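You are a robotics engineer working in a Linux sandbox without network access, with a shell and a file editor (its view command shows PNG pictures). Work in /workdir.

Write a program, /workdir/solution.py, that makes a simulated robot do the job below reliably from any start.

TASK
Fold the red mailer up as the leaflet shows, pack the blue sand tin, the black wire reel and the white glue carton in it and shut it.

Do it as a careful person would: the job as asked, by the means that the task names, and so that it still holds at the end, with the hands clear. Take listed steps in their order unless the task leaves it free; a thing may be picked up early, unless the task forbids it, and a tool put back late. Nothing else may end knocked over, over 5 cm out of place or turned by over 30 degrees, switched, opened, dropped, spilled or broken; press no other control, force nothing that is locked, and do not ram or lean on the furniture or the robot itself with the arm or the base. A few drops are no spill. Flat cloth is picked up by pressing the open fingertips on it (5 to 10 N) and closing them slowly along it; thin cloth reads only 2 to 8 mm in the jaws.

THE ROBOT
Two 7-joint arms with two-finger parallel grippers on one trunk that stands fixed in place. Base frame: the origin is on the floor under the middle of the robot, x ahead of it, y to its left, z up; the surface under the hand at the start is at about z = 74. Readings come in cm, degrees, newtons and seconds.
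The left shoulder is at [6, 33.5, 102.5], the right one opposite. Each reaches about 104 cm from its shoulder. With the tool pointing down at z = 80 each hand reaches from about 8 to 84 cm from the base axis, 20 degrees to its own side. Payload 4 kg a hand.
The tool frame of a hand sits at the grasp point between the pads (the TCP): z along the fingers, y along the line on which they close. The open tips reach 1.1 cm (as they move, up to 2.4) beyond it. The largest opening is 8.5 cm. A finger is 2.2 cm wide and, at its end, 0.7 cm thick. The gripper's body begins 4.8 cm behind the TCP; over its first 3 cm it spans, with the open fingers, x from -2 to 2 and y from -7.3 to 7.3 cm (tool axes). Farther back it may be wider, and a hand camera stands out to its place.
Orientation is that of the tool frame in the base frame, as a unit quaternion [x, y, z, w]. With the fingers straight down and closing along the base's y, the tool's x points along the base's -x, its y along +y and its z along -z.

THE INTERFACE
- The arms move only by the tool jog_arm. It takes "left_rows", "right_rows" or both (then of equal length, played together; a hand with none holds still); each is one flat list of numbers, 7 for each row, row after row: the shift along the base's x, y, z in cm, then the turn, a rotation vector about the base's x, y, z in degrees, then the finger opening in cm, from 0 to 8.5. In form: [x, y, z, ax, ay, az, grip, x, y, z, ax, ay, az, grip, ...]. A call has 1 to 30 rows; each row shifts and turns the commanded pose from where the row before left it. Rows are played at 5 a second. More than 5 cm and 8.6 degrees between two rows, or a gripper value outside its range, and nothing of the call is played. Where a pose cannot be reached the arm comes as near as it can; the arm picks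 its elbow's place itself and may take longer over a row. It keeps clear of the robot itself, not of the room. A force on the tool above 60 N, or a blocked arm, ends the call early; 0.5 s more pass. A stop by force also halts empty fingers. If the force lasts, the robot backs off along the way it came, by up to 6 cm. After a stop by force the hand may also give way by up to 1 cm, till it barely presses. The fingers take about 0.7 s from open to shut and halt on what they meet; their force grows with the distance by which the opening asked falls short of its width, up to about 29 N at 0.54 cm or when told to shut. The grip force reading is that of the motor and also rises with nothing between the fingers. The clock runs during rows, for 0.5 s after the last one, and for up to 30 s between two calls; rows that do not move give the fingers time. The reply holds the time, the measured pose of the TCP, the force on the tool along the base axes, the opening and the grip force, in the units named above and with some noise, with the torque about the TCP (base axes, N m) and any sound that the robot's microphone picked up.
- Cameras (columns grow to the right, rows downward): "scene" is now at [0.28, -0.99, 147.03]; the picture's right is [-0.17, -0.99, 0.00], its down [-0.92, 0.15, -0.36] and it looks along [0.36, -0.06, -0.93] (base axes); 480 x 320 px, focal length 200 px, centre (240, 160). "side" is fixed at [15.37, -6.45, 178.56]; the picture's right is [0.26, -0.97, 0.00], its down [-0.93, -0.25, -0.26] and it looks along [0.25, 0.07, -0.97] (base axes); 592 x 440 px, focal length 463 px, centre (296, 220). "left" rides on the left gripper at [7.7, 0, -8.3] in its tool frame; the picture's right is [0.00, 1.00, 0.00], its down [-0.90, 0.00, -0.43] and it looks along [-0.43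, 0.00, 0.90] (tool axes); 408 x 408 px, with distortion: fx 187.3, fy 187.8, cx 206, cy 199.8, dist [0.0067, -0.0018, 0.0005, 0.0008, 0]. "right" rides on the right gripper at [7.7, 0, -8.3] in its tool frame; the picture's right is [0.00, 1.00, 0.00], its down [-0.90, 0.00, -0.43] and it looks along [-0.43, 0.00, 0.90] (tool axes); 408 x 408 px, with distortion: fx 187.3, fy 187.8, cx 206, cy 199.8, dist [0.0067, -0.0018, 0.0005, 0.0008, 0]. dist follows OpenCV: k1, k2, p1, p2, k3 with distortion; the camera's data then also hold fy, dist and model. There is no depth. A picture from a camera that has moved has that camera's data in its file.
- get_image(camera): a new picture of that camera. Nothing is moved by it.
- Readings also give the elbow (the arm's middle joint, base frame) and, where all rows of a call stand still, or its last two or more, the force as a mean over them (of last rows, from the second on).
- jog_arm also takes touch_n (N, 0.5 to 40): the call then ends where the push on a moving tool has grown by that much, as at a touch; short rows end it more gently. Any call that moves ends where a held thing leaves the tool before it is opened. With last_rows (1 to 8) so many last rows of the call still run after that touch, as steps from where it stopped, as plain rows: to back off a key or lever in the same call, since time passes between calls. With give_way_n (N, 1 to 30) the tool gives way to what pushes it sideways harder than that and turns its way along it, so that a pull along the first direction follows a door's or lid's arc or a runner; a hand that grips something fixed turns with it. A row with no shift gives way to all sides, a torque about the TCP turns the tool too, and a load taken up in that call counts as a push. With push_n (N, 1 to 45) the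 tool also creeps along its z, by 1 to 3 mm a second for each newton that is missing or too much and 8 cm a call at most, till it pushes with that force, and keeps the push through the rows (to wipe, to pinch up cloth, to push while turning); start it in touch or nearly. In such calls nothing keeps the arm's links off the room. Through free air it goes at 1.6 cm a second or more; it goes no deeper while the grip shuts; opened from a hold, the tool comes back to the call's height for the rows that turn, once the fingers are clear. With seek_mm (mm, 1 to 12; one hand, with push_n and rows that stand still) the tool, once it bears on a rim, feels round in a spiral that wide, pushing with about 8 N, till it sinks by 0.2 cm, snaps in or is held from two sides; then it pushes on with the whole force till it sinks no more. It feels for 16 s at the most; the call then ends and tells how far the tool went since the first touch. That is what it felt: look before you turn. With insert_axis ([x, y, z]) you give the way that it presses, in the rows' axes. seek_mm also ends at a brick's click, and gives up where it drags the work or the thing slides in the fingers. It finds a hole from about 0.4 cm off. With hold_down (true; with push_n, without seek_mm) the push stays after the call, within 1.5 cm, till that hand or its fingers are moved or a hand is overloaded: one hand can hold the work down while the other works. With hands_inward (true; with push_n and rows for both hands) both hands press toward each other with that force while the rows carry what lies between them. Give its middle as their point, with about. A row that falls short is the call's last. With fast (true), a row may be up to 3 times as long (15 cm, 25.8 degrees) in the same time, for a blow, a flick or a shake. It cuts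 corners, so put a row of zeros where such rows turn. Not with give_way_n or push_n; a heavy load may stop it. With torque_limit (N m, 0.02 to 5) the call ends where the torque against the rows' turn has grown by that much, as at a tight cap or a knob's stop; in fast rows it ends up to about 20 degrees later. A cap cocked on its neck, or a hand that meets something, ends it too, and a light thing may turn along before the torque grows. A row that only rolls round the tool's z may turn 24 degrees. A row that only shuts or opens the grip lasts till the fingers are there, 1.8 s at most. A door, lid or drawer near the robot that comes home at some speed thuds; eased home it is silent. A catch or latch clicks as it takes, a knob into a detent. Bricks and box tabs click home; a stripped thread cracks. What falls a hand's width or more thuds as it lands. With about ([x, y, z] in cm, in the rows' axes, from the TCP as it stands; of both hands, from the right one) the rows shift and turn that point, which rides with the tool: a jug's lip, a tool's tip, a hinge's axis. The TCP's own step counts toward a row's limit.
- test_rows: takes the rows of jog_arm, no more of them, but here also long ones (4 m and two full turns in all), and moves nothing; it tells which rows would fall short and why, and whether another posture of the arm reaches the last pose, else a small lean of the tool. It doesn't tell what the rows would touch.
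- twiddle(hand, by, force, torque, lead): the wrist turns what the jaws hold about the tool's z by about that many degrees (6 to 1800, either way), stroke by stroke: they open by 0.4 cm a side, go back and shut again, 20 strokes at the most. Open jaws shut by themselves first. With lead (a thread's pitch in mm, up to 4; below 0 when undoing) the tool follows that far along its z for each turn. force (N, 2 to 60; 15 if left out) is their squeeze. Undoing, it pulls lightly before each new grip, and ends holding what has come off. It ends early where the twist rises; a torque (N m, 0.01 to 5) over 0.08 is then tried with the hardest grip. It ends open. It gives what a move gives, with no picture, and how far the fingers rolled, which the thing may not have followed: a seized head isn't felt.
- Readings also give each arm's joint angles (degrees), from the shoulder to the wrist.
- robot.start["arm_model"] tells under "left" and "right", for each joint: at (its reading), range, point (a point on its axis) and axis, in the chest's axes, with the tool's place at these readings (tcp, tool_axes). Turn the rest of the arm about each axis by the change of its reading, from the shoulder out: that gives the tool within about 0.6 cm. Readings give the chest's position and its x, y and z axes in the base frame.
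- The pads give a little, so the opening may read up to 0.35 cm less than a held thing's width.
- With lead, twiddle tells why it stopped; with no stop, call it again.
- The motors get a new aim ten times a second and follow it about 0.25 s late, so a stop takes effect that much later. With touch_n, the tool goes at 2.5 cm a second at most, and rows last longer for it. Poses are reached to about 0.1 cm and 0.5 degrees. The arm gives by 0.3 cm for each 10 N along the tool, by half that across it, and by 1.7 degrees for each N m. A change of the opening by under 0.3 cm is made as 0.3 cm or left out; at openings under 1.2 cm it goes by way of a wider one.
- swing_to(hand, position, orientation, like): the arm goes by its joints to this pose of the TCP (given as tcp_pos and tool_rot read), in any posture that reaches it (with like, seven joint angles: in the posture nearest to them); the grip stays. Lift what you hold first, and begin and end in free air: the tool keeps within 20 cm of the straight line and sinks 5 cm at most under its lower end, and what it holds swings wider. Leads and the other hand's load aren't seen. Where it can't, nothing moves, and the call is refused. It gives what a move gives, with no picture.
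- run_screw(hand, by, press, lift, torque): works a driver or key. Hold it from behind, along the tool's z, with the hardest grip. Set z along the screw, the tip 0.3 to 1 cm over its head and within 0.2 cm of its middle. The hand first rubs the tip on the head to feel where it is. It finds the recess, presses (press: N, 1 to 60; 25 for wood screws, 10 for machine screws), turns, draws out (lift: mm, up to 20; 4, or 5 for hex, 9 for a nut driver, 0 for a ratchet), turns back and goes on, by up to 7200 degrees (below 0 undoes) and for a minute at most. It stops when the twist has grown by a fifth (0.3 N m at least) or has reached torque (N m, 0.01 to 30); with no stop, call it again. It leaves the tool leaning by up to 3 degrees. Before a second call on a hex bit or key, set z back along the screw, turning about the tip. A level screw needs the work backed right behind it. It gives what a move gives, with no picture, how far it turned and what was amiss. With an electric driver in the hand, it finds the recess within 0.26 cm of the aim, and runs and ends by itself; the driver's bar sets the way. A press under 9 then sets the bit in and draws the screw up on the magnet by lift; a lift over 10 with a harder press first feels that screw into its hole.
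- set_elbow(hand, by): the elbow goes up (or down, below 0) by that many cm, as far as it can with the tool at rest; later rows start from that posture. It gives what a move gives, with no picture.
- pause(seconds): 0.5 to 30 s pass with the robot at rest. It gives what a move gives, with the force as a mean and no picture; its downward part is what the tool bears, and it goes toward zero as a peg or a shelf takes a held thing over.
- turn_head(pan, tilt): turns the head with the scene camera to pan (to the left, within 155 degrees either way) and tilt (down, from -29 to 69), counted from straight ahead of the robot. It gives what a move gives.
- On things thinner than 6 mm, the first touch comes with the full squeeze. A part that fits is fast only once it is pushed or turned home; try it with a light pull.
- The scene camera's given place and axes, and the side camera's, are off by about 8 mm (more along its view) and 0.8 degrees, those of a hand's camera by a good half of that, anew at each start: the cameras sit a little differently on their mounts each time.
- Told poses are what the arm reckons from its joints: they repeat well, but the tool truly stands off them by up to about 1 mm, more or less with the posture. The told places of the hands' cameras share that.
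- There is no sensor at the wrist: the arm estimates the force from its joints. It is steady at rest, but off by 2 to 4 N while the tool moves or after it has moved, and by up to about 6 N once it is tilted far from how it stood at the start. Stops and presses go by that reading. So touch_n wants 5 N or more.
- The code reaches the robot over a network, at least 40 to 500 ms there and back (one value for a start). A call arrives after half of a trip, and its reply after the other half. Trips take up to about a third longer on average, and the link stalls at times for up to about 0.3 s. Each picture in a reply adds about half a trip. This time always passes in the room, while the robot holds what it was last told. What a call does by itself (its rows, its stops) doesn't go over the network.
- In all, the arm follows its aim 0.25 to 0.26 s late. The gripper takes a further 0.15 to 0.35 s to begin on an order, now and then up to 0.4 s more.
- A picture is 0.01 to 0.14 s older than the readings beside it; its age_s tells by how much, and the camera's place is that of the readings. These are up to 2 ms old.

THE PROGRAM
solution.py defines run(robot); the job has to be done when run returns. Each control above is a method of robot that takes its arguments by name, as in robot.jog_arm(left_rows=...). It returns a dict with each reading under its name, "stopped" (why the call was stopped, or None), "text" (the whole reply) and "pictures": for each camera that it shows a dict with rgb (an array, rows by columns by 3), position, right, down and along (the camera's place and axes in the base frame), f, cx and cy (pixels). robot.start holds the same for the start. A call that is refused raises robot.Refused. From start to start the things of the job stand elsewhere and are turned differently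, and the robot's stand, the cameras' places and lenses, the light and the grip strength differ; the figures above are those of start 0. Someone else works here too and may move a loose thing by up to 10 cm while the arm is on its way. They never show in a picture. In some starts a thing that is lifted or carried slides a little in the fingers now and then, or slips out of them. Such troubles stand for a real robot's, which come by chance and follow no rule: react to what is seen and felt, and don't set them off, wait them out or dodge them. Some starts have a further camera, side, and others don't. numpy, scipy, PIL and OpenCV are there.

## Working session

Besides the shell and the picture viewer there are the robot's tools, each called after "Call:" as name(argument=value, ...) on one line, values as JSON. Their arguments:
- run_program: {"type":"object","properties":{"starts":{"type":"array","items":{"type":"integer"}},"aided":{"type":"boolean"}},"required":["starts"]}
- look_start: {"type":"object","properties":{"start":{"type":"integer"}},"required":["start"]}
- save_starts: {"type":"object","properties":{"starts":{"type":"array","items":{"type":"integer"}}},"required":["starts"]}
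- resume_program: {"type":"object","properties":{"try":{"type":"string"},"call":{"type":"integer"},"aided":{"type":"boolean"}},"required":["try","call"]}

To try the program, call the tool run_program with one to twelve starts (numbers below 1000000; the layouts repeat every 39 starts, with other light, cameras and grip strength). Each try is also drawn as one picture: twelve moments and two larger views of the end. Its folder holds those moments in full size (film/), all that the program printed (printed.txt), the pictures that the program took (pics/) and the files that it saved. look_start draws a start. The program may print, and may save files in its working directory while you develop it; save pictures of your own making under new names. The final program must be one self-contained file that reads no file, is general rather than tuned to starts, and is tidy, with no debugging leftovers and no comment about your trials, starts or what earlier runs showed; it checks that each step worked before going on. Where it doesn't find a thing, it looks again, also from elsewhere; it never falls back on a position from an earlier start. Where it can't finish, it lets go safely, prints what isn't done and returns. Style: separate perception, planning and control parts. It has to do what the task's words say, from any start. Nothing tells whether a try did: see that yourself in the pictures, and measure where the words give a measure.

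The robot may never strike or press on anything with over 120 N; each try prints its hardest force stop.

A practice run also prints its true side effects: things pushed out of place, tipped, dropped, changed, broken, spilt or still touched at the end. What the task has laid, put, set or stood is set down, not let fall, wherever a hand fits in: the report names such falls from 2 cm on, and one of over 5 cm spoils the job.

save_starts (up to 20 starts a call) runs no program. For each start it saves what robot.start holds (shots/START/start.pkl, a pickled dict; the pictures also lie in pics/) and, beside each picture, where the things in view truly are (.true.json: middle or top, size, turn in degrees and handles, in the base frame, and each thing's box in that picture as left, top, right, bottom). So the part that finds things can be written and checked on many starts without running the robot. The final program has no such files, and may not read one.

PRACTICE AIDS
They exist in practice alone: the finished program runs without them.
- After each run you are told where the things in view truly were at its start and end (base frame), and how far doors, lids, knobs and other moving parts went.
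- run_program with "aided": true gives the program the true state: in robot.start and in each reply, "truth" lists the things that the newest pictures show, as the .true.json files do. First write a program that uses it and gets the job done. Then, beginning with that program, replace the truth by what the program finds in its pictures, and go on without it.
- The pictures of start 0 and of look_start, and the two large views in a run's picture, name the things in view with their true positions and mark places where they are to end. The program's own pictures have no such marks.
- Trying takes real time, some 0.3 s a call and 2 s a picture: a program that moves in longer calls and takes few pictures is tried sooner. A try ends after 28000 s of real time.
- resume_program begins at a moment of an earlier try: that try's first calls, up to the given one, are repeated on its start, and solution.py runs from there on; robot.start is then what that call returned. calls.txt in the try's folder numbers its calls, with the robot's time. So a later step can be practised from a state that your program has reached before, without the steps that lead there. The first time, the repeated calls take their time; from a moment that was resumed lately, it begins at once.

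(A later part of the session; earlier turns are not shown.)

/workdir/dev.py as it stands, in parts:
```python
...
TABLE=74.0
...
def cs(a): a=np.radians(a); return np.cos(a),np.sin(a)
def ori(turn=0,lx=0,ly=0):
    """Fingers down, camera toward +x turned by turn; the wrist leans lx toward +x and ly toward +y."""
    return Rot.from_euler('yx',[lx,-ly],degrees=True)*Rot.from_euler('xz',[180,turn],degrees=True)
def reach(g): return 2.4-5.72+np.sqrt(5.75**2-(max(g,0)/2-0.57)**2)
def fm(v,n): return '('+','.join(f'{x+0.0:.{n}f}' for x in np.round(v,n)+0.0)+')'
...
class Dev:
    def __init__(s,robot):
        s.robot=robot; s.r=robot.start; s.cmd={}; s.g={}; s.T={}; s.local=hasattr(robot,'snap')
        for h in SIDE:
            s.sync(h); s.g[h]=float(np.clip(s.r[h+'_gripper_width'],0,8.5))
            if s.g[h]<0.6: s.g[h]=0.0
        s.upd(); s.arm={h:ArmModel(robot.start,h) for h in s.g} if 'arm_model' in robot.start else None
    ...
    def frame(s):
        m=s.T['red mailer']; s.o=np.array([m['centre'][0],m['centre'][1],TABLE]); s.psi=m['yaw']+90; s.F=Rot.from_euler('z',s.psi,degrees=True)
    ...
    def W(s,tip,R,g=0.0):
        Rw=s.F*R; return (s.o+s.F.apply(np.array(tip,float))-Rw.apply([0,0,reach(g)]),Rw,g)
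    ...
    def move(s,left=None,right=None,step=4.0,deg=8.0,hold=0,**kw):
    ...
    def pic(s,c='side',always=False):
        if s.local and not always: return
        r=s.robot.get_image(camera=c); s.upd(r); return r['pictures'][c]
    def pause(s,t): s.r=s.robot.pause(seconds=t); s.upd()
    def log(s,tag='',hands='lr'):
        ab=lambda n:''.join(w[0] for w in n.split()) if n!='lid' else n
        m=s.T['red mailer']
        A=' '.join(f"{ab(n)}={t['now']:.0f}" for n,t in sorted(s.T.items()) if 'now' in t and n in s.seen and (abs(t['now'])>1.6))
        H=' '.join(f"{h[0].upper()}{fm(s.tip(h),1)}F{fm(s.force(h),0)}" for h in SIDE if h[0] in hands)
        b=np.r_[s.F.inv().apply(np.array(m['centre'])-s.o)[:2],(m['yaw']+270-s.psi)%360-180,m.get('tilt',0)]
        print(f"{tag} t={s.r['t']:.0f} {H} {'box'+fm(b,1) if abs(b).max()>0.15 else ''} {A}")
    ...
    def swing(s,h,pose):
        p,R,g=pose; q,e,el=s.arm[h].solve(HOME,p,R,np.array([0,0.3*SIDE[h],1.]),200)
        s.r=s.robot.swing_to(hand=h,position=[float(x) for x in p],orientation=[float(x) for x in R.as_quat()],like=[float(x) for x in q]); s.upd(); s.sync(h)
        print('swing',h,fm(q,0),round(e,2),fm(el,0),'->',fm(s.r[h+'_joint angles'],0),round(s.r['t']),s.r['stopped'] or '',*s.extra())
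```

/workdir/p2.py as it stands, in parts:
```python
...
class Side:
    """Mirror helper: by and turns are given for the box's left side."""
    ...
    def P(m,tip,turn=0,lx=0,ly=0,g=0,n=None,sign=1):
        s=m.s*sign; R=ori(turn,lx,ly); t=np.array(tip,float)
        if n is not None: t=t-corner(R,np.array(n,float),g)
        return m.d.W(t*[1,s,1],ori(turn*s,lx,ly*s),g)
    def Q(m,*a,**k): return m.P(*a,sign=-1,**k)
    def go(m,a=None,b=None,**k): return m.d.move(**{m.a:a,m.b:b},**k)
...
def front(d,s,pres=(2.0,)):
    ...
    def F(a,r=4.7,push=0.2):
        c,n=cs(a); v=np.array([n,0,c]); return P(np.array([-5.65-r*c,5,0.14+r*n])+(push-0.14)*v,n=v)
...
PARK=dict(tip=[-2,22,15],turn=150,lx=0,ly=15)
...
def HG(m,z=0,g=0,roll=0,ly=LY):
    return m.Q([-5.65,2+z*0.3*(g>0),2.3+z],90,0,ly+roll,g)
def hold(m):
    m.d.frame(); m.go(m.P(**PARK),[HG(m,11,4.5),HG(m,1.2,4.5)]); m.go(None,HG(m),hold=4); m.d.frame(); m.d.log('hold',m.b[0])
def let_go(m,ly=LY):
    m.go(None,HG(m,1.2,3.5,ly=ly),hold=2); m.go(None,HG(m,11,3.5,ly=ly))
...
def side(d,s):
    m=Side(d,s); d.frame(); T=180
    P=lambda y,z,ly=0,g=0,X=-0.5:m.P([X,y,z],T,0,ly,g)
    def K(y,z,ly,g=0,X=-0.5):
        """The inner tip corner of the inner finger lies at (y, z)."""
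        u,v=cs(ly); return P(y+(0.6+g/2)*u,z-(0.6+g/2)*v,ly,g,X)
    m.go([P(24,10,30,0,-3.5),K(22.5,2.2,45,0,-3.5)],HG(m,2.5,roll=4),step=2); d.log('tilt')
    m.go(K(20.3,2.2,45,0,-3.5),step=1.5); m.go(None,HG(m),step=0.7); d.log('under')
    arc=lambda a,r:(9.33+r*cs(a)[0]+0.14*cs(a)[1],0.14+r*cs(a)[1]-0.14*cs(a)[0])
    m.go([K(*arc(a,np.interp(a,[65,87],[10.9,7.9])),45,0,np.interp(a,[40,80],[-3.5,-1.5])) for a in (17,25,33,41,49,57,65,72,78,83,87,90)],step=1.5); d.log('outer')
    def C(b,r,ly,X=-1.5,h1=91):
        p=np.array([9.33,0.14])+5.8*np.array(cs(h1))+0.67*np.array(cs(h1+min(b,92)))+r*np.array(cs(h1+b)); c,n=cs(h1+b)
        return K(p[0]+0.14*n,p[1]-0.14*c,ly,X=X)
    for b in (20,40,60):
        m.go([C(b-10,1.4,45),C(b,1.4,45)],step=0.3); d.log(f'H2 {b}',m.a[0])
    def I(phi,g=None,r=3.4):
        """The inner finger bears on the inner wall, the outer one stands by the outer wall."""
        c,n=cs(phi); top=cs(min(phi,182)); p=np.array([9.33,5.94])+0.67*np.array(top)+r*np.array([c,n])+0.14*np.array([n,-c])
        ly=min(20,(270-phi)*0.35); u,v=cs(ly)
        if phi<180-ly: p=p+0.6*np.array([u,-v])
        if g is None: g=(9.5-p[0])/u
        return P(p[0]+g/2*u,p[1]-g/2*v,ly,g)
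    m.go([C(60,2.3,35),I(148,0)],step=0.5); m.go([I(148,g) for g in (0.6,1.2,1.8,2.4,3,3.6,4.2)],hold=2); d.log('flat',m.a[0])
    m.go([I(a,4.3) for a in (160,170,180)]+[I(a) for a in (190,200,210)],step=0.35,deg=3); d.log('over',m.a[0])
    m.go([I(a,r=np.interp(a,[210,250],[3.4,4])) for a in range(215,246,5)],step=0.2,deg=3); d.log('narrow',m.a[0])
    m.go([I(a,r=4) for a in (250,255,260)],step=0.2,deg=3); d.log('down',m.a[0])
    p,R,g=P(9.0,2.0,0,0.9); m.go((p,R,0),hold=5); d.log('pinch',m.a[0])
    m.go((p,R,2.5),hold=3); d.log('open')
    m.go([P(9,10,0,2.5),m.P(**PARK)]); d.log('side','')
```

View /workdir/v/a.png

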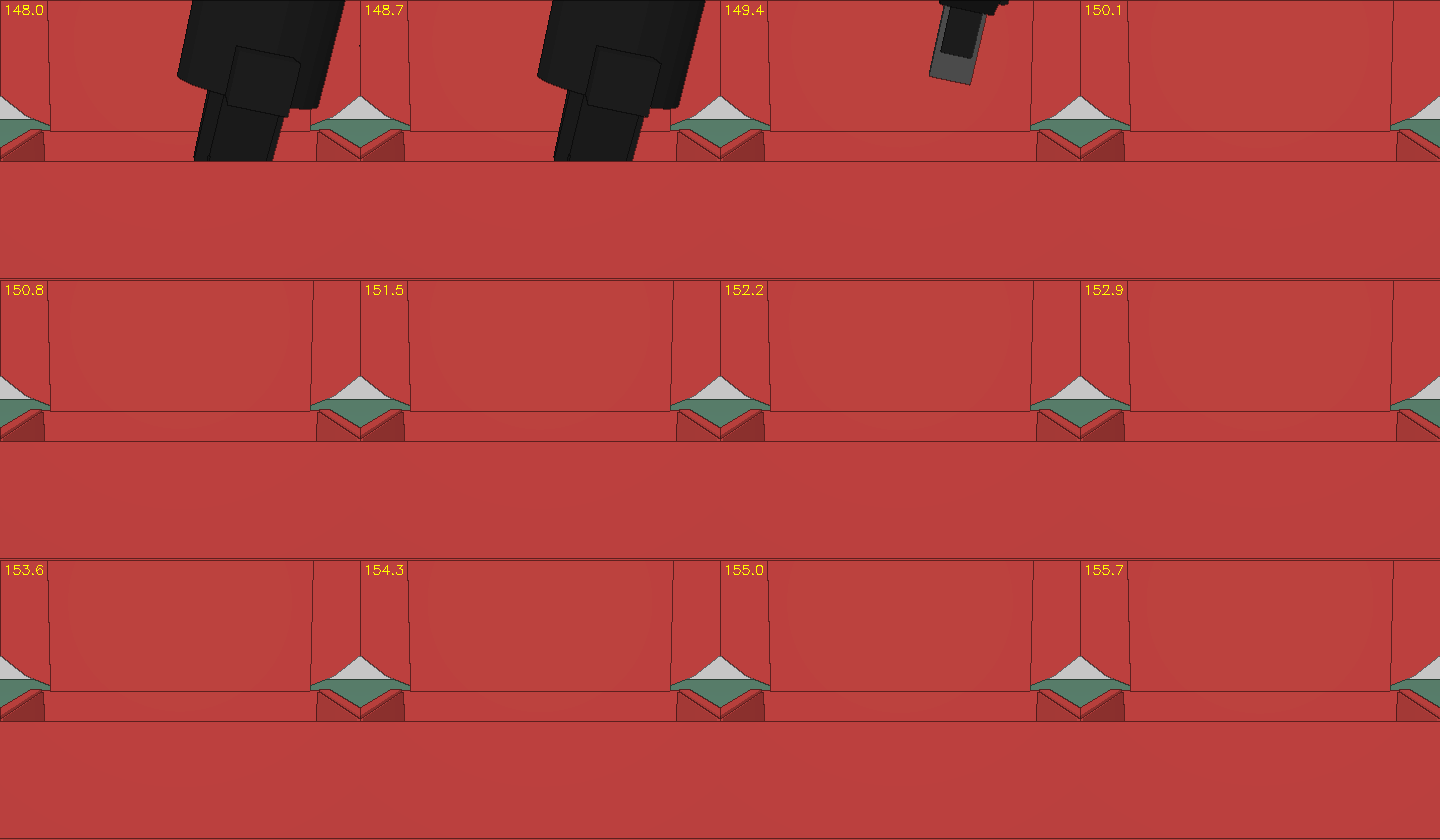

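```bash
cd /workdir
python3 - <<'E'
d=open('dev.py').read()
d=d.replace("s.local=hasattr(robot,'snap')","s.local=type(robot).__name__=='Sim'")
open('dev.py','w').write(d)
s=open('p2.py').read()
a=s.index("    m.go([I(a,r=np.interp(a,[210,250]"); 
s=s[:a]+'''    m.go([I(a,r=np.interp(a,[210,250],[3.4,4.9])) for a in range(215,251,5)],step=0.25,deg=3); d.log('narrow',m.a[0])
    Z=1.15; p,R,g=P(8.6,Z,0,1.8); m.go((p,R,0),hold=4,step=0.3); d.log('pinch',m.a[0])
    G=lambda y,z,ly:P(y,z,ly,1.0)[:2]+(0,)
    m.go([G(8.8,Z+0.15,4),G(9,Z+0.15,0),G(9,Z,-2),G(9,Z,0)],step=0.3,deg=2,hold=2); d.log('wiggle',m.a[0])
    m.go(G(9,0.55,0),step=0.3,hold=2); d.log('stroke',m.a[0])
    m.go(P(9,1.2,0,3.2),hold=3); d.log('open')
    m.go([P(9,10,0,3.2),m.P(**PARK)]); d.log('side','')
def slide(d,s,x,y):
    m=Side(d,s); d.o=np.array([x,y,TABLE]); m.go(None,HG(m,0.05),step=2); d.log('slid','')
ITEMS=(('blue sand tin',5.0,(2.3,-3.9),8,12),('black wire reel',4.8,(2.3,2.7),-2,12),('white glue carton',6.6,(-2.7,0),0,-5))
def pack(d):
    d.frame(); d.pic('scene'); d.pic('side')
    for n,w,(bx,by),tilt,lean in ITEMS:
        t=d.T[n]; c=np.array([*t['centre'][:2],75.0]); tau=(d.T['refill goods board']['yaw']+180)%180-90
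        R=Rot.from_euler('z',tau,degrees=True)*ori(0,lean); grip=c+[0,0,1.1]-Rot.from_euler('z',tau,degrees=True).apply([0.75*np.tan(np.radians(lean)),0,0])
        K=lambda z,g:(grip+[0,0,z]-R.apply([0,0,reach(w)]),R,g)
        op=min(8.5,w+1.8); d.move(right=[K(12,op),K(3,op)]); d.move(right=K(0,op),step=1.5); d.move(right=K(0,w-0.5),hold=4)
        print(n,d.r['right_gripper_width'],d.r['right_gripper_force']); d.move(right=K(11,w-0.5),step=2.5); d.pause(1); print(' load',d.r['right_contact_force'])
        T=Rot.from_euler('x',-tilt,degrees=True); Rb=T*ori(180,-lean); base=np.array([bx,by,0.3+w/2*abs(np.sin(np.radians(tilt)))])+T.apply([0.75*np.tan(np.radians(lean)),0,1.1])
        B=lambda z,g:(d.o+d.F.apply(base+[0,0,z]-Rb.apply([0,0,reach(w)])),d.F*Rb,g)
        pre=B(9,w-0.5); over=(pre[0]+d.F.apply([-3-bx,0,0]),)+pre[1:]; side_=(over[0]+d.F.apply([0,16,0]),)+pre[1:]
        d.move(right=[side_,over,pre,B(1,w-0.5)],step=3); d.move(right=B(0,w-0.5),step=0.5); d.move(right=B(0,w+0.6),hold=3); d.log('set','r')
        d.move(right=[B(9,w+0.6),over[:2]+(w+0.6,),side_[:2]+(w+0.6,)],step=3); t=d.T[n]; print('  in box',fm(d.F.inv().apply(np.array(t['centre'])-d.o),1),t.get('tilt'))
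def tuck(d,s,top=112):
    m=Side(d,s); d.frame()
    def G(t,y=6.0,g=0,r=3.2):
        T=Rot.from_euler('y',-t,degrees=True); p=np.array([5.65,y*s,16.91])+T.apply([0,0,r]); return d.W(p,T*ori(-90*s,0,82*s),g)
    m.go([m.P([3,24,20],-150,0,45,4),G(0,16,4),G(0,6,4)]); m.go(G(0),hold=4); d.log('tuck grip',m.a[0])
    m.go([G(t) for t in np.linspace(0,top,15)[1:]],deg=6); d.log('tuck',m.a[0])
    m.go([G(t) for t in np.linspace(top,60,8)[1:]]); m.go(G(60,g=2.5),hold=3); m.go([G(60,16,2.5),m.P([7,20,13],-90,0,70)]); d.log('rel','')
def wing(d,s,top=155):
    m=Side(d,s); d.frame(); LEAN=70
    def V(w,g=None,r=3.6,out=0):
        c,n=cs(w); x=5.65-r*n+0.14*c+0.6*np.clip((100-w)/20,0,1); y=8.21+r*c+0.14*n+out
        if g is None: g=min(4.3,5.85-x)
        return m.P([x+g/2,y+1.1*cs(LEAN)[0],10.3-1.1*cs(LEAN)[1]],-90,0,LEAN,g)
    m.go([V(-25,4.3,out=8),V(-25,4.3)],step=3); m.go([V(w,4.3) for w in range(-10,101,10)],step=0.7); d.log('wing',m.a[0])
    m.go([V(w) for w in np.linspace(100,top,9)[1:]],step=0.3); d.pause(4); d.log('over',m.a[0])
    m.go([V(w) for w in np.linspace(top,100,7)[1:]]+[V(80,4.3),V(70,4.3,out=8)],step=0.7); m.go(m.P(**PARK)); d.log('rel','')
def close(d,s):
    m=Side(d,s); d.frame(); Y=0
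    def V(phi,t,a,r,gap=0,up=0):
        e=np.array([-cs(phi)[0],cs(phi)[1]]); et=np.array([-cs(phi-t)[0],cs(phi-t)[1]]); H=np.array([5.65,5.95])+10.96*e
        p1=H-a*e+0.14*np.array([e[1],-e[0]]); p2=H+r*et+0.14*np.array([et[1],-et[0]]); v=p1-p2; c=(p1+p2)/2
        return m.P([c[0],Y,c[1]+up],90,-np.degrees(np.arctan2(v[1],v[0])),0,np.linalg.norm(v)+gap)
    B=lambda x,y,z:m.Q([x,y,z],150,15,50,n=(-1,0,0))
    m.go([m.P([0,16,26],120,10,10,6),V(90,90,1.8,3.3,2,8),V(90,90,1.8,3.3,2,1)],[B(10,20,12),B(9,Y,3.5),B(5.9,Y,3.5)],step=3)
    m.go(V(90,95,1.8,3.3),step=0.5,hold=2); d.log('V')
    for K in ((70,98,2.0,3.3),(50,104,2.4,3.2),(33,114,3.0,2.8),(20,108,3.3,2.4)):
        K0=np.array(last if 'last' in dir() else (90,95,1.8,3.3),float); last=K
        m.go([V(*(K0+(np.array(K)-K0)*f)) for f in np.arange(1,7)/6],step=0.8,deg=4); d.log(f'V{K[0]}')
    m.go(V(20,108,3.3,2.4,1.5),hold=3); d.log('open'); m.go(V(20,108,3.3,2.4,1.5,6)); d.log('off','')
    D=lambda z:m.P([-3,Y,z],90)
    m.go([D(17),D(12),D(6.6)],step=1.5); m.go(D(5.6),step=0.4); d.pause(3); d.log('press'); m.go([D(14),m.P(**PARK)],[B(9,Y,3.5),B(10,20,12)]); d.log('shut',''); d.pause(10); d.log('later','')
'''
open('p2.py','w').write(s)
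E
cat > t1.py <<'E'
PRESET=({'front wall':(90,162),'back wall':(89,162),'ear':(89,146),'outer wall':(90,100),'wall top':(90,100),'inner wall':(90,100)},('left','right'))
SIMKW=dict(pose=(50,3,180))
def run(robot):
    d=Dev(robot); d.frame(); m=Side(d,1); d.swing(m.a,m.P(**PARK)); d.swing(m.b,m.Q(**PARK))
    pack(d)
    m=Side(d,1); hold(m); tuck(d,1); wing(d,1); let_go(m)
    m=Side(d,-1); hold(m); m.go(m.P([7,22,13],-120,0,50)); wing(d,-1); let_go(m); m.go(None,m.Q(**PARK))
    close(d,-1)
E
cat dev.py p2.py t1.py > solution.py; python3 sim.py 38 | cut -c1-200 | sed 's/bw=[89]. fw=[89]. //; s/lbe=.*lfe=.. liw=.. //; s/low=.. lwt=.. rbe=.. rfe=.. riw=..//; s/row=.. rwt=..//'
```

```text
swing right (-13,33,-29,95,1,53,-43) 0.0 (28,-38,138) -> (-13,33,-29,95,1,53,-43) 1 
swing left (-21,32,-30,96,1,54,-36) 0.0 (27,41,138) -> (-21,32,-30,96,1,54,-36) 1 
elbow right (26,-31,139) (7,29,1,96,-19,55,-25) 2
blue sand tin 4.9882850661788245 26.36555405217871
 load [np.float64(-0.0033474267244076182), np.float64(0.0022164237191012607), np.float64(-0.9833090629354807)]
set t=17 R(2.4,-3.7,1.9)F(0,0,0)   
  in box (2.3,-3.7,1.8) 0
black wire reel 4.780786780636052 25.962486406246157
 load [np.float64(4.359769451922971e-11), np.float64(-2.2845486671852194e-11), np.float64(-0.5885999989856823)]
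set t=35 R(2.4,2.7,1.6)F(0,0,0)   
  in box (2.3,2.7,1.6) 0
white glue carton 6.570808219711525 25.42365045200363
 load [np.float64(6.284339854056853e-09), np.float64(-5.343522672951462e-09), np.float64(-0.3923999990090271)]
set t=53 R(-2.8,0.0,1.6)F(0,0,0)   
  in box (-2.6,0.0,1.6) 0
hold t=60 L(-5.6,-2.1,3.1)F(3,-1,13)   
elbow right (24,-34,141) (-2,25,2,106,-37,54,23) 62
elbow right (24,-37,140) (-10,26,2,107,-46,62,56) 64
elbow right (25,-39,139) (-16,29,2,110,-52,69,85) 65
  >> WARN: right elbow -44
elbow right (28,-41,137) (-19,34,2,116,-64,73,120) 67
  >> WARN: right elbow -44, right elbow -46
elbow right (33,-43,133) (-19,44,2,117,-69,81,150) 68
  >> WARN: right elbow -46, right elbow -44
tuck grip t=72 R(5.7,6.0,20.9)F(-9,4,25)   
tuck t=78 R(2.6,6.0,15.7)F(-1,0,1)    tf=112
elbow right (42,-35,125) (-3,58,1,105,-79,90,103) 82
elbow right (41,-43,124) (-15,59,2,101,-67,95,102) 84
  >> WARN: right elbow -44
elbow right (39,-44,126) (-17,56,2,105,-64,89,125) 85
  >> WARN: right elbow -46
elbow right (37,-45,128) (-20,52,2,111,-63,81,150) 87
  >> WARN: right elbow -46
rel t=88  box(-0.2,0.1,0.0,0.0)   tf=57
elbow right (36,-46,129) (-22,51,2,116,-64,77,168) 88
  >> WARN: right joint7 limit, right elbow -48, right elbow -46
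elbow right (39,-45,126) (-19,56,1,122,-69,72,178) 90
  >> WARN: right joint7 limit, right elbow -44
  >> WARN: right joint7 limit
wing t=94 R(4.3,8.4,9.3)F(1,5,0) box(-0.1,-0.3,0.0,2.0) llw=91 low=90 lwt=90 lid=5 rbe=90 rfe=90 riw=90  tf=56
  >> WARN: right joint7 limit
elbow right (41,-34,126) (-1,56,1,116,-85,72,171) 97
  >> WARN: right joint7 limit
over t=103 R(4.9,5.5,9.3)F(0,2,0) box(0.0,-0.3,-1.0,0.0) llw=150   tf=56
  >> WARN: right joint7 limit
elbow right (41,-35,126) (-3,56,1,115,-83,72,171) 105
  >> WARN: right joint7 limit
elbow right (41,-37,126) (-5,56,1,115,-81,72,172) 106
  >> WARN: right joint7 limit
  >> WARN: right joint7 limit, right elbow -44
rel t=114  box(0.0,-0.2,0.0,0.0) llw=86   tf=55
hold t=121 R(-5.7,2.1,3.2)F(1,1,14)  llw=85   tf=54
elbow left (30,46,134) (-27,41,2,115,-52,68,134) 125
elbow left (34,50,128) (-31,52,1,116,-56,73,164) 127
  >> WARN: left joint7 limit
elbow left (38,48,126) (-24,56,1,119,-64,73,176) 128
  >> WARN: left joint7 limit
  >> WARN: left joint7 limit
wing t=133 L(4.3,-8.4,9.3)F(1,-4,0)  llw=84 low=90 lwt=90 lid=4 rbe=90 rfe=90 riw=90 rlw=96  tf=54
elbow left (40,40,126) (-10,56,1,114,-76,73,171) 136
  >> WARN: left joint7 limit
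over t=141 L(4.9,-5.5,9.3)F(0,-2,0) box(-0.1,0.2,0.0,0.0) llw=84  rlw=151  tf=53
  >> WARN: left joint7 limit
elbow left (40,41,126) (-12,57,1,113,-74,74,170) 143
  >> WARN: left joint7 limit
elbow left (40,42,126) (-14,57,1,113,-72,74,170) 145
  >> WARN: left joint7 limit
  >> WARN: left joint7 limit
rel t=153   llw=83  rlw=86  tf=53
  >> touch: right driver~lid WARN: right joint4 limit
  >> touch: right driver~lid
V t=163 L(4.0,0.0,16.1)F(-2,0,0) R(7.3,-0.3,3.2)F(2,0,-1) box(-4.6,0.2,0.0,13.0) llw=83 low=90 lwt=90 lid=-10 rbe=90 rfe=90 riw=90 rlw=86  tf=94
V70 t=165 L(0.8,0.0,15.1)F(-1,1,4) R(7.1,-0.3,3.3)F(0,0,0) box(-4.6,0.1,0.0,4.0) llw=83 low=90 lwt=90 lid=-4 rbe=90 rfe=90 riw=90 rlw=86  tf=111
V50 t=166 L(-1.5,0.0,12.4)F(1,0,3) R(7.1,-0.3,3.3)F(0,0,0) box(-3.7,0.0,0.0,0.0) llw=83 low=90 lwt=90 lid=10 rbe=90 rfe=90 riw=90 rlw=86  tf=135
  >> touch: left link~lid
V33 t=168 L(-2.4,0.0,10.1)F(2,0,4) R(7.1,-0.3,3.3)F(0,0,0) box(-4.4,0.0,0.0,0.0) llw=83 low=90 lwt=90 lid=20 rbe=90 rfe=90 riw=90 rlw=86  tf=141
  >> touch: left link~lid
V20 t=170 L(-3.0,0.0,8.4)F(2,0,5) R(7.1,-0.3,3.3)F(0,0,0) box(-5.3,0.1,0.0,0.0) llw=82 low=90 lwt=90 lid=25 rbe=90 rfe=90 riw=90 rlw=86  tf=140
  >> touch: left link~lid, left link~tuck flap
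open t=172 L(-3.2,0.0,8.2)F(-1,0,3) R(7.1,-0.3,3.3)F(0,0,0) box(-5.3,0.1,0.0,0.0) llw=82 low=90 lwt=90 lid=25 rbe=90 rfe=90 riw=90 rlw=85  tf=123
  >> touch: left link~tuck flap
off t=173  box(-5.3,0.1,0.0,0.0) llw=82 low=90 lwt=90 lid=8 rbe=90 rfe=90 riw=90 rlw=85  tf=80
  >> touch: left link~tuck flap, left knuckle~tuck flap, right prong~back wall
press t=180 L(-4.0,0.0,5.9)F(-12,0,3) R(8.1,-0.3,3.4)F(14,0,1) box(1.1,0.0,0.0,0.0) llw=88 low=90 lwt=89 lid=93 rbe=90 rfe=90 riw=91 rlw=88  tf=-92
  >> touch: left link~tuck flap, left knuckle~tuck flap WARN: right joint4 limit
shut t=183  box(-1.3,-22.2,-59.0,0.0) llw=86 low=90 lwt=90 lid=37 rbe=90 rfe=90 riw=90 rlw=87  tf=-49
later t=189  box(-1.3,-22.3,-59.0,0.0) llw=86 low=90 lwt=90 lid=37 rbe=90 rfe=90 riw=90 rlw=86  tf=-49
real 23 sim 189 fmax 54
```

```bash
cd /workdir; ls
```

```text
arm.py
dev.py
e1.py
e2.py
edges.json
fitik.py
lay.py
mk.sh
mont.py
p1.py
p2.py
pics
rect.py
runs
shots
sim.py
solution.py
start0
survey.py
t1.py
t2.py
table.py
v
```

```bash
cd /workdir; cat dev.py
```

```text
import numpy as np, json
from scipy.spatial.transform import Rotation as Rot
TABLE=74.0
SIDE={'left':1,'right':-1}
OTHER={'left':'right','right':'left'}
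def cs(a): a=np.radians(a); return np.cos(a),np.sin(a)
def ori(turn=0,lx=0,ly=0):
    """Fingers down, camera toward +x turned by turn; the wrist leans lx toward +x and ly toward +y."""
    return Rot.from_euler('yx',[lx,-ly],degrees=True)*Rot.from_euler('xz',[180,turn],degrees=True)
def reach(g): return 2.4-5.72+np.sqrt(5.75**2-(max(g,0)/2-0.57)**2)
def fm(v,n): return '('+','.join(f'{x+0.0:.{n}f}' for x in np.round(v,n)+0.0)+')'
class ArmModel:
    """Kinematics of one arm, from the joint axes that the robot tells."""
    def __init__(s,start,hand):
        m=start['arm_model'][hand]; C=np.array(start['chest axes'],float).T; c=np.array(start['chest position'],float)
        s.q0=np.array(m['at'],float); s.lim=np.array(m['range'],float)
        s.pt=np.array(m['point'])@C.T+c; s.ax=np.array(m['axis'])@C.T; s.ax/=np.linalg.norm(s.ax,axis=1)[:,None]
        s.tcp=C@np.array(m['tcp'])+c; s.R=Rot.from_matrix(C@np.array(m['tool_axes'],float).T).as_matrix()
        s.K=np.array([[[0,-z,y],[z,0,-x],[-y,x,0]] for x,y,z in s.ax]); s.K2=s.K@s.K
    def fk(s,q):
        a=np.radians(q-s.q0); E=np.eye(3)+np.sin(a)[:,None,None]*s.K+(1-np.cos(a))[:,None,None]*s.K2
        R=np.eye(3); t=np.zeros(3); P=np.empty((7,3)); A=np.empty((7,3))
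        for i in range(7):
            P[i]=R@s.pt[i]+t; A[i]=R@s.ax[i]; R=R@E[i]; t=P[i]-R@s.pt[i]
        return R@s.tcp+t,R@s.R,P,A
    def solve(s,q,p,R,elbow=None,n=60):
        q=np.array(q,float); Rm=R.as_matrix()
        for _ in range(n):
            t,M,P,A=s.fk(q); e=np.r_[(p-t)/30,Rot.from_matrix(Rm@M.T).as_rotvec()]
            J=np.r_[np.cross(A,t-P).T/30,A.T]; Ji=J.T@np.linalg.inv(J@J.T+1e-4*np.eye(6)); dq=Ji@e
            if elbow is not None:
                Je=np.cross(A,P[3]-P).T; Je[:,3:]=0; dq+=(np.eye(7)-Ji@J)@(Je.T@elbow)*0.01
            q+=np.degrees(dq*min(1,0.3/max(abs(dq).max(),1e-9)))
            if abs(dq).max()<1e-4: break
        t,M,P,A=s.fk(q)
        return (q+180)%360-180,np.linalg.norm(p-t)+30*Rot.from_matrix(Rm@M.T).magnitude(),P[3]
HOME=[40,25,0,90,0,65,0]
class Dev:
    def __init__(s,robot):
        s.robot=robot; s.r=robot.start; s.cmd={}; s.g={}; s.T={}; s.local=type(robot).__name__=='Sim'
        for h in SIDE:
            s.sync(h); s.g[h]=float(np.clip(s.r[h+'_gripper_width'],0,8.5))
            if s.g[h]<0.6: s.g[h]=0.0
        s.upd(); s.arm={h:ArmModel(robot.start,h) for h in s.g} if 'arm_model' in robot.start else None
    def upd(s,r=None):
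        s.seen=set()
        for t in (r or s.r).get('truth',[]): n=t['name'].replace('red mailer ',''); s.T[n]=t; s.seen.add(n)
    def frame(s):
        m=s.T['red mailer']; s.o=np.array([m['centre'][0],m['centre'][1],TABLE]); s.psi=m['yaw']+90; s.F=Rot.from_euler('z',s.psi,degrees=True)
    def sync(s,h): s.cmd[h]=(np.array(s.r[h+'_tcp_pos'],float),Rot.from_quat(s.r[h+'_tool_rot']))
    def W(s,tip,R,g=0.0):
        Rw=s.F*R; return (s.o+s.F.apply(np.array(tip,float))-Rw.apply([0,0,reach(g)]),Rw,g)
    def tip(s,h):
        p=np.array(s.r[h+'_tcp_pos'])+Rot.from_quat(s.r[h+'_tool_rot']).apply([0,0,reach(s.r[h+'_gripper_width'])]); return s.F.inv().apply(p-s.o)
    def force(s,h): return s.F.inv().apply(s.r[h+'_contact_force'])
    def lean(s,h):
        z=-(s.F.inv()*Rot.from_quat(s.r[h+'_tool_rot'])).apply([0,0,1]); return np.degrees([np.arcsin(z[0]),np.arctan2(z[1],z[2])])
    def move(s,left=None,right=None,step=4.0,deg=8.0,hold=0,**kw):
        K={h:(k if isinstance(k,list) else [k]) for h,k in (('left',left),('right',right)) if k is not None}
        n=max(len(k) for k in K.values()); rows={h:[] for h in K}; cur={h:s.cmd[h] for h in K}
        for i in range(n):
            D={}
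            for h,k in K.items():
                p,R,g=k[min(i,len(k)-1)]; D[h]=(p-cur[h][0],(R*cur[h][1].inv()).as_rotvec(degrees=True),g); cur[h]=(p,R)
            m=max(int(np.ceil(max(np.linalg.norm(d)/step,np.linalg.norm(w)/deg,1e-6))) for d,w,g in D.values())
            for h,(d,w,g) in D.items(): rows[h]+=[[*(d/m),*(w/m),g]]*m
        for h in K: rows[h]+=[[0,0,0,0,0,0,rows[h][-1][6]]]*hold
        N=len(next(iter(rows.values())))
        a=0; lifted=False
        while a<N:
            n,bad=min((s.ahead(h,rows[h][a:a+30]),h) for h in K); n0=min(30,N-a)
            if n<n0 and not lifted:
                lifted=True; n=max(0,n-1)
                if n==0: s.elbow(bad); continue
                todo=bad
            else: todo=None; n=max(n,min(n0,3)) if lifted else n0; lifted=False
            s.r=s.robot.jog_arm(**{h+'_rows':[float(x) for r in rows[h][a:a+n] for x in r] for h in K},**kw); s.upd(); a+=n
            for h in K: s.g[h]=rows[h][a-1][6]
            if s.r['stopped'] and 'held thing left' in s.r['stopped']:
                print('  (held thing left)'); a=a-n+int(s.r['stopped'].split('row')[1].split()[0])-1
                for h in SIDE:
                    old=s.cmd[h]; s.sync(h); p,R=old
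                    if h in K:
                        for r in rows[h][:a]: p=p+r[:3]; R=Rot.from_rotvec(r[3:6],degrees=True)*R
                        r=rows[h][a]; rows[h][a]=[*(r[:3]+p-s.cmd[h][0]),*(Rot.from_rotvec(r[3:6],degrees=True)*R*s.cmd[h][1].inv()).as_rotvec(degrees=True),r[6]]
                        for j in range(a): rows[h][j]=[0]*6+[rows[h][j][6]]
                continue
            if s.r['stopped'] or 'out of reach' in s.r['text']:
                print('STOP',(s.r['stopped'] or str(s.extra()))[:40 if 'as much as was asked' in (s.r['stopped'] or '') else 200])
                for h in SIDE: s.sync(h)
                return s.r['stopped'] or 'reach'
            if s.extra(): print('  >>',*s.extra())
            if todo: s.elbow(todo)
        for h in K: s.cmd[h]=cur[h]
    def ahead(s,h,rows):
        A=s.arm[h]; q=np.array(s.r[h+'_joint angles'],float); p,M,P,_=A.fk(q); R=Rot.from_matrix(M)
        def room(q,el): return min((q-A.lim[:,0])[[0,2,4,5,6]].min()-10,(A.lim[:,1]-q)[[0,2,4,5,6]].min()-10,(el[1]+39)*2,(el[2]-112)*2)
        last=room(q,P[3])
        for i,r in enumerate(rows):
            p=p+r[:3]; R=Rot.from_rotvec(r[3:6],degrees=True)*R; q,e,el=A.solve(q,p,R,n=4); now=room(q,el)
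            if now<0 and now<last-0.3: return i
            last=now
        return len(rows)
    def extra(s):
        return [l for l in s.r['text'].split('\n') if not l.startswith(('t:','left_','right_','chest','head','left joints allow','right joints allow','truth','True'))and len(l)<400]
    def pic(s,c='side',always=False):
        if s.local and not always: return
        r=s.robot.get_image(camera=c); s.upd(r); return r['pictures'][c]
    def pause(s,t): s.r=s.robot.pause(seconds=t); s.upd()
    def log(s,tag='',hands='lr'):
        ab=lambda n:''.join(w[0] for w in n.split()) if n!='lid' else n
        m=s.T['red mailer']
        A=' '.join(f"{ab(n)}={t['now']:.0f}" for n,t in sorted(s.T.items()) if 'now' in t and n in s.seen and (abs(t['now'])>1.6))
        H=' '.join(f"{h[0].upper()}{fm(s.tip(h),1)}F{fm(s.force(h),0)}" for h in SIDE if h[0] in hands)
        b=np.r_[s.F.inv().apply(np.array(m['centre'])-s.o)[:2],(m['yaw']+270-s.psi)%360-180,m.get('tilt',0)]
        print(f"{tag} t={s.r['t']:.0f} {H} {'box'+fm(b,1) if abs(b).max()>0.15 else ''} {A}")
    def elbow(s,h):
        s.r=s.robot.set_elbow(hand=h,by=20.); s.upd(); print('elbow',h,fm(s.r[h+'_elbow'],0),fm(s.r[h+'_joint angles'],0),round(s.r['t']),*s.extra())
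    def swing(s,h,pose):
        p,R,g=pose; q,e,el=s.arm[h].solve(HOME,p,R,np.array([0,0.3*SIDE[h],1.]),200)
        s.r=s.robot.swing_to(hand=h,position=[float(x) for x in p],orientation=[float(x) for x in R.as_quat()],like=[float(x) for x in q]); s.upd(); s.sync(h)
        print('swing',h,fm(q,0),round(e,2),fm(el,0),'->',fm(s.r[h+'_joint angles'],0),round(s.r['t']),s.r['stopped'] or '',*s.extra())
```

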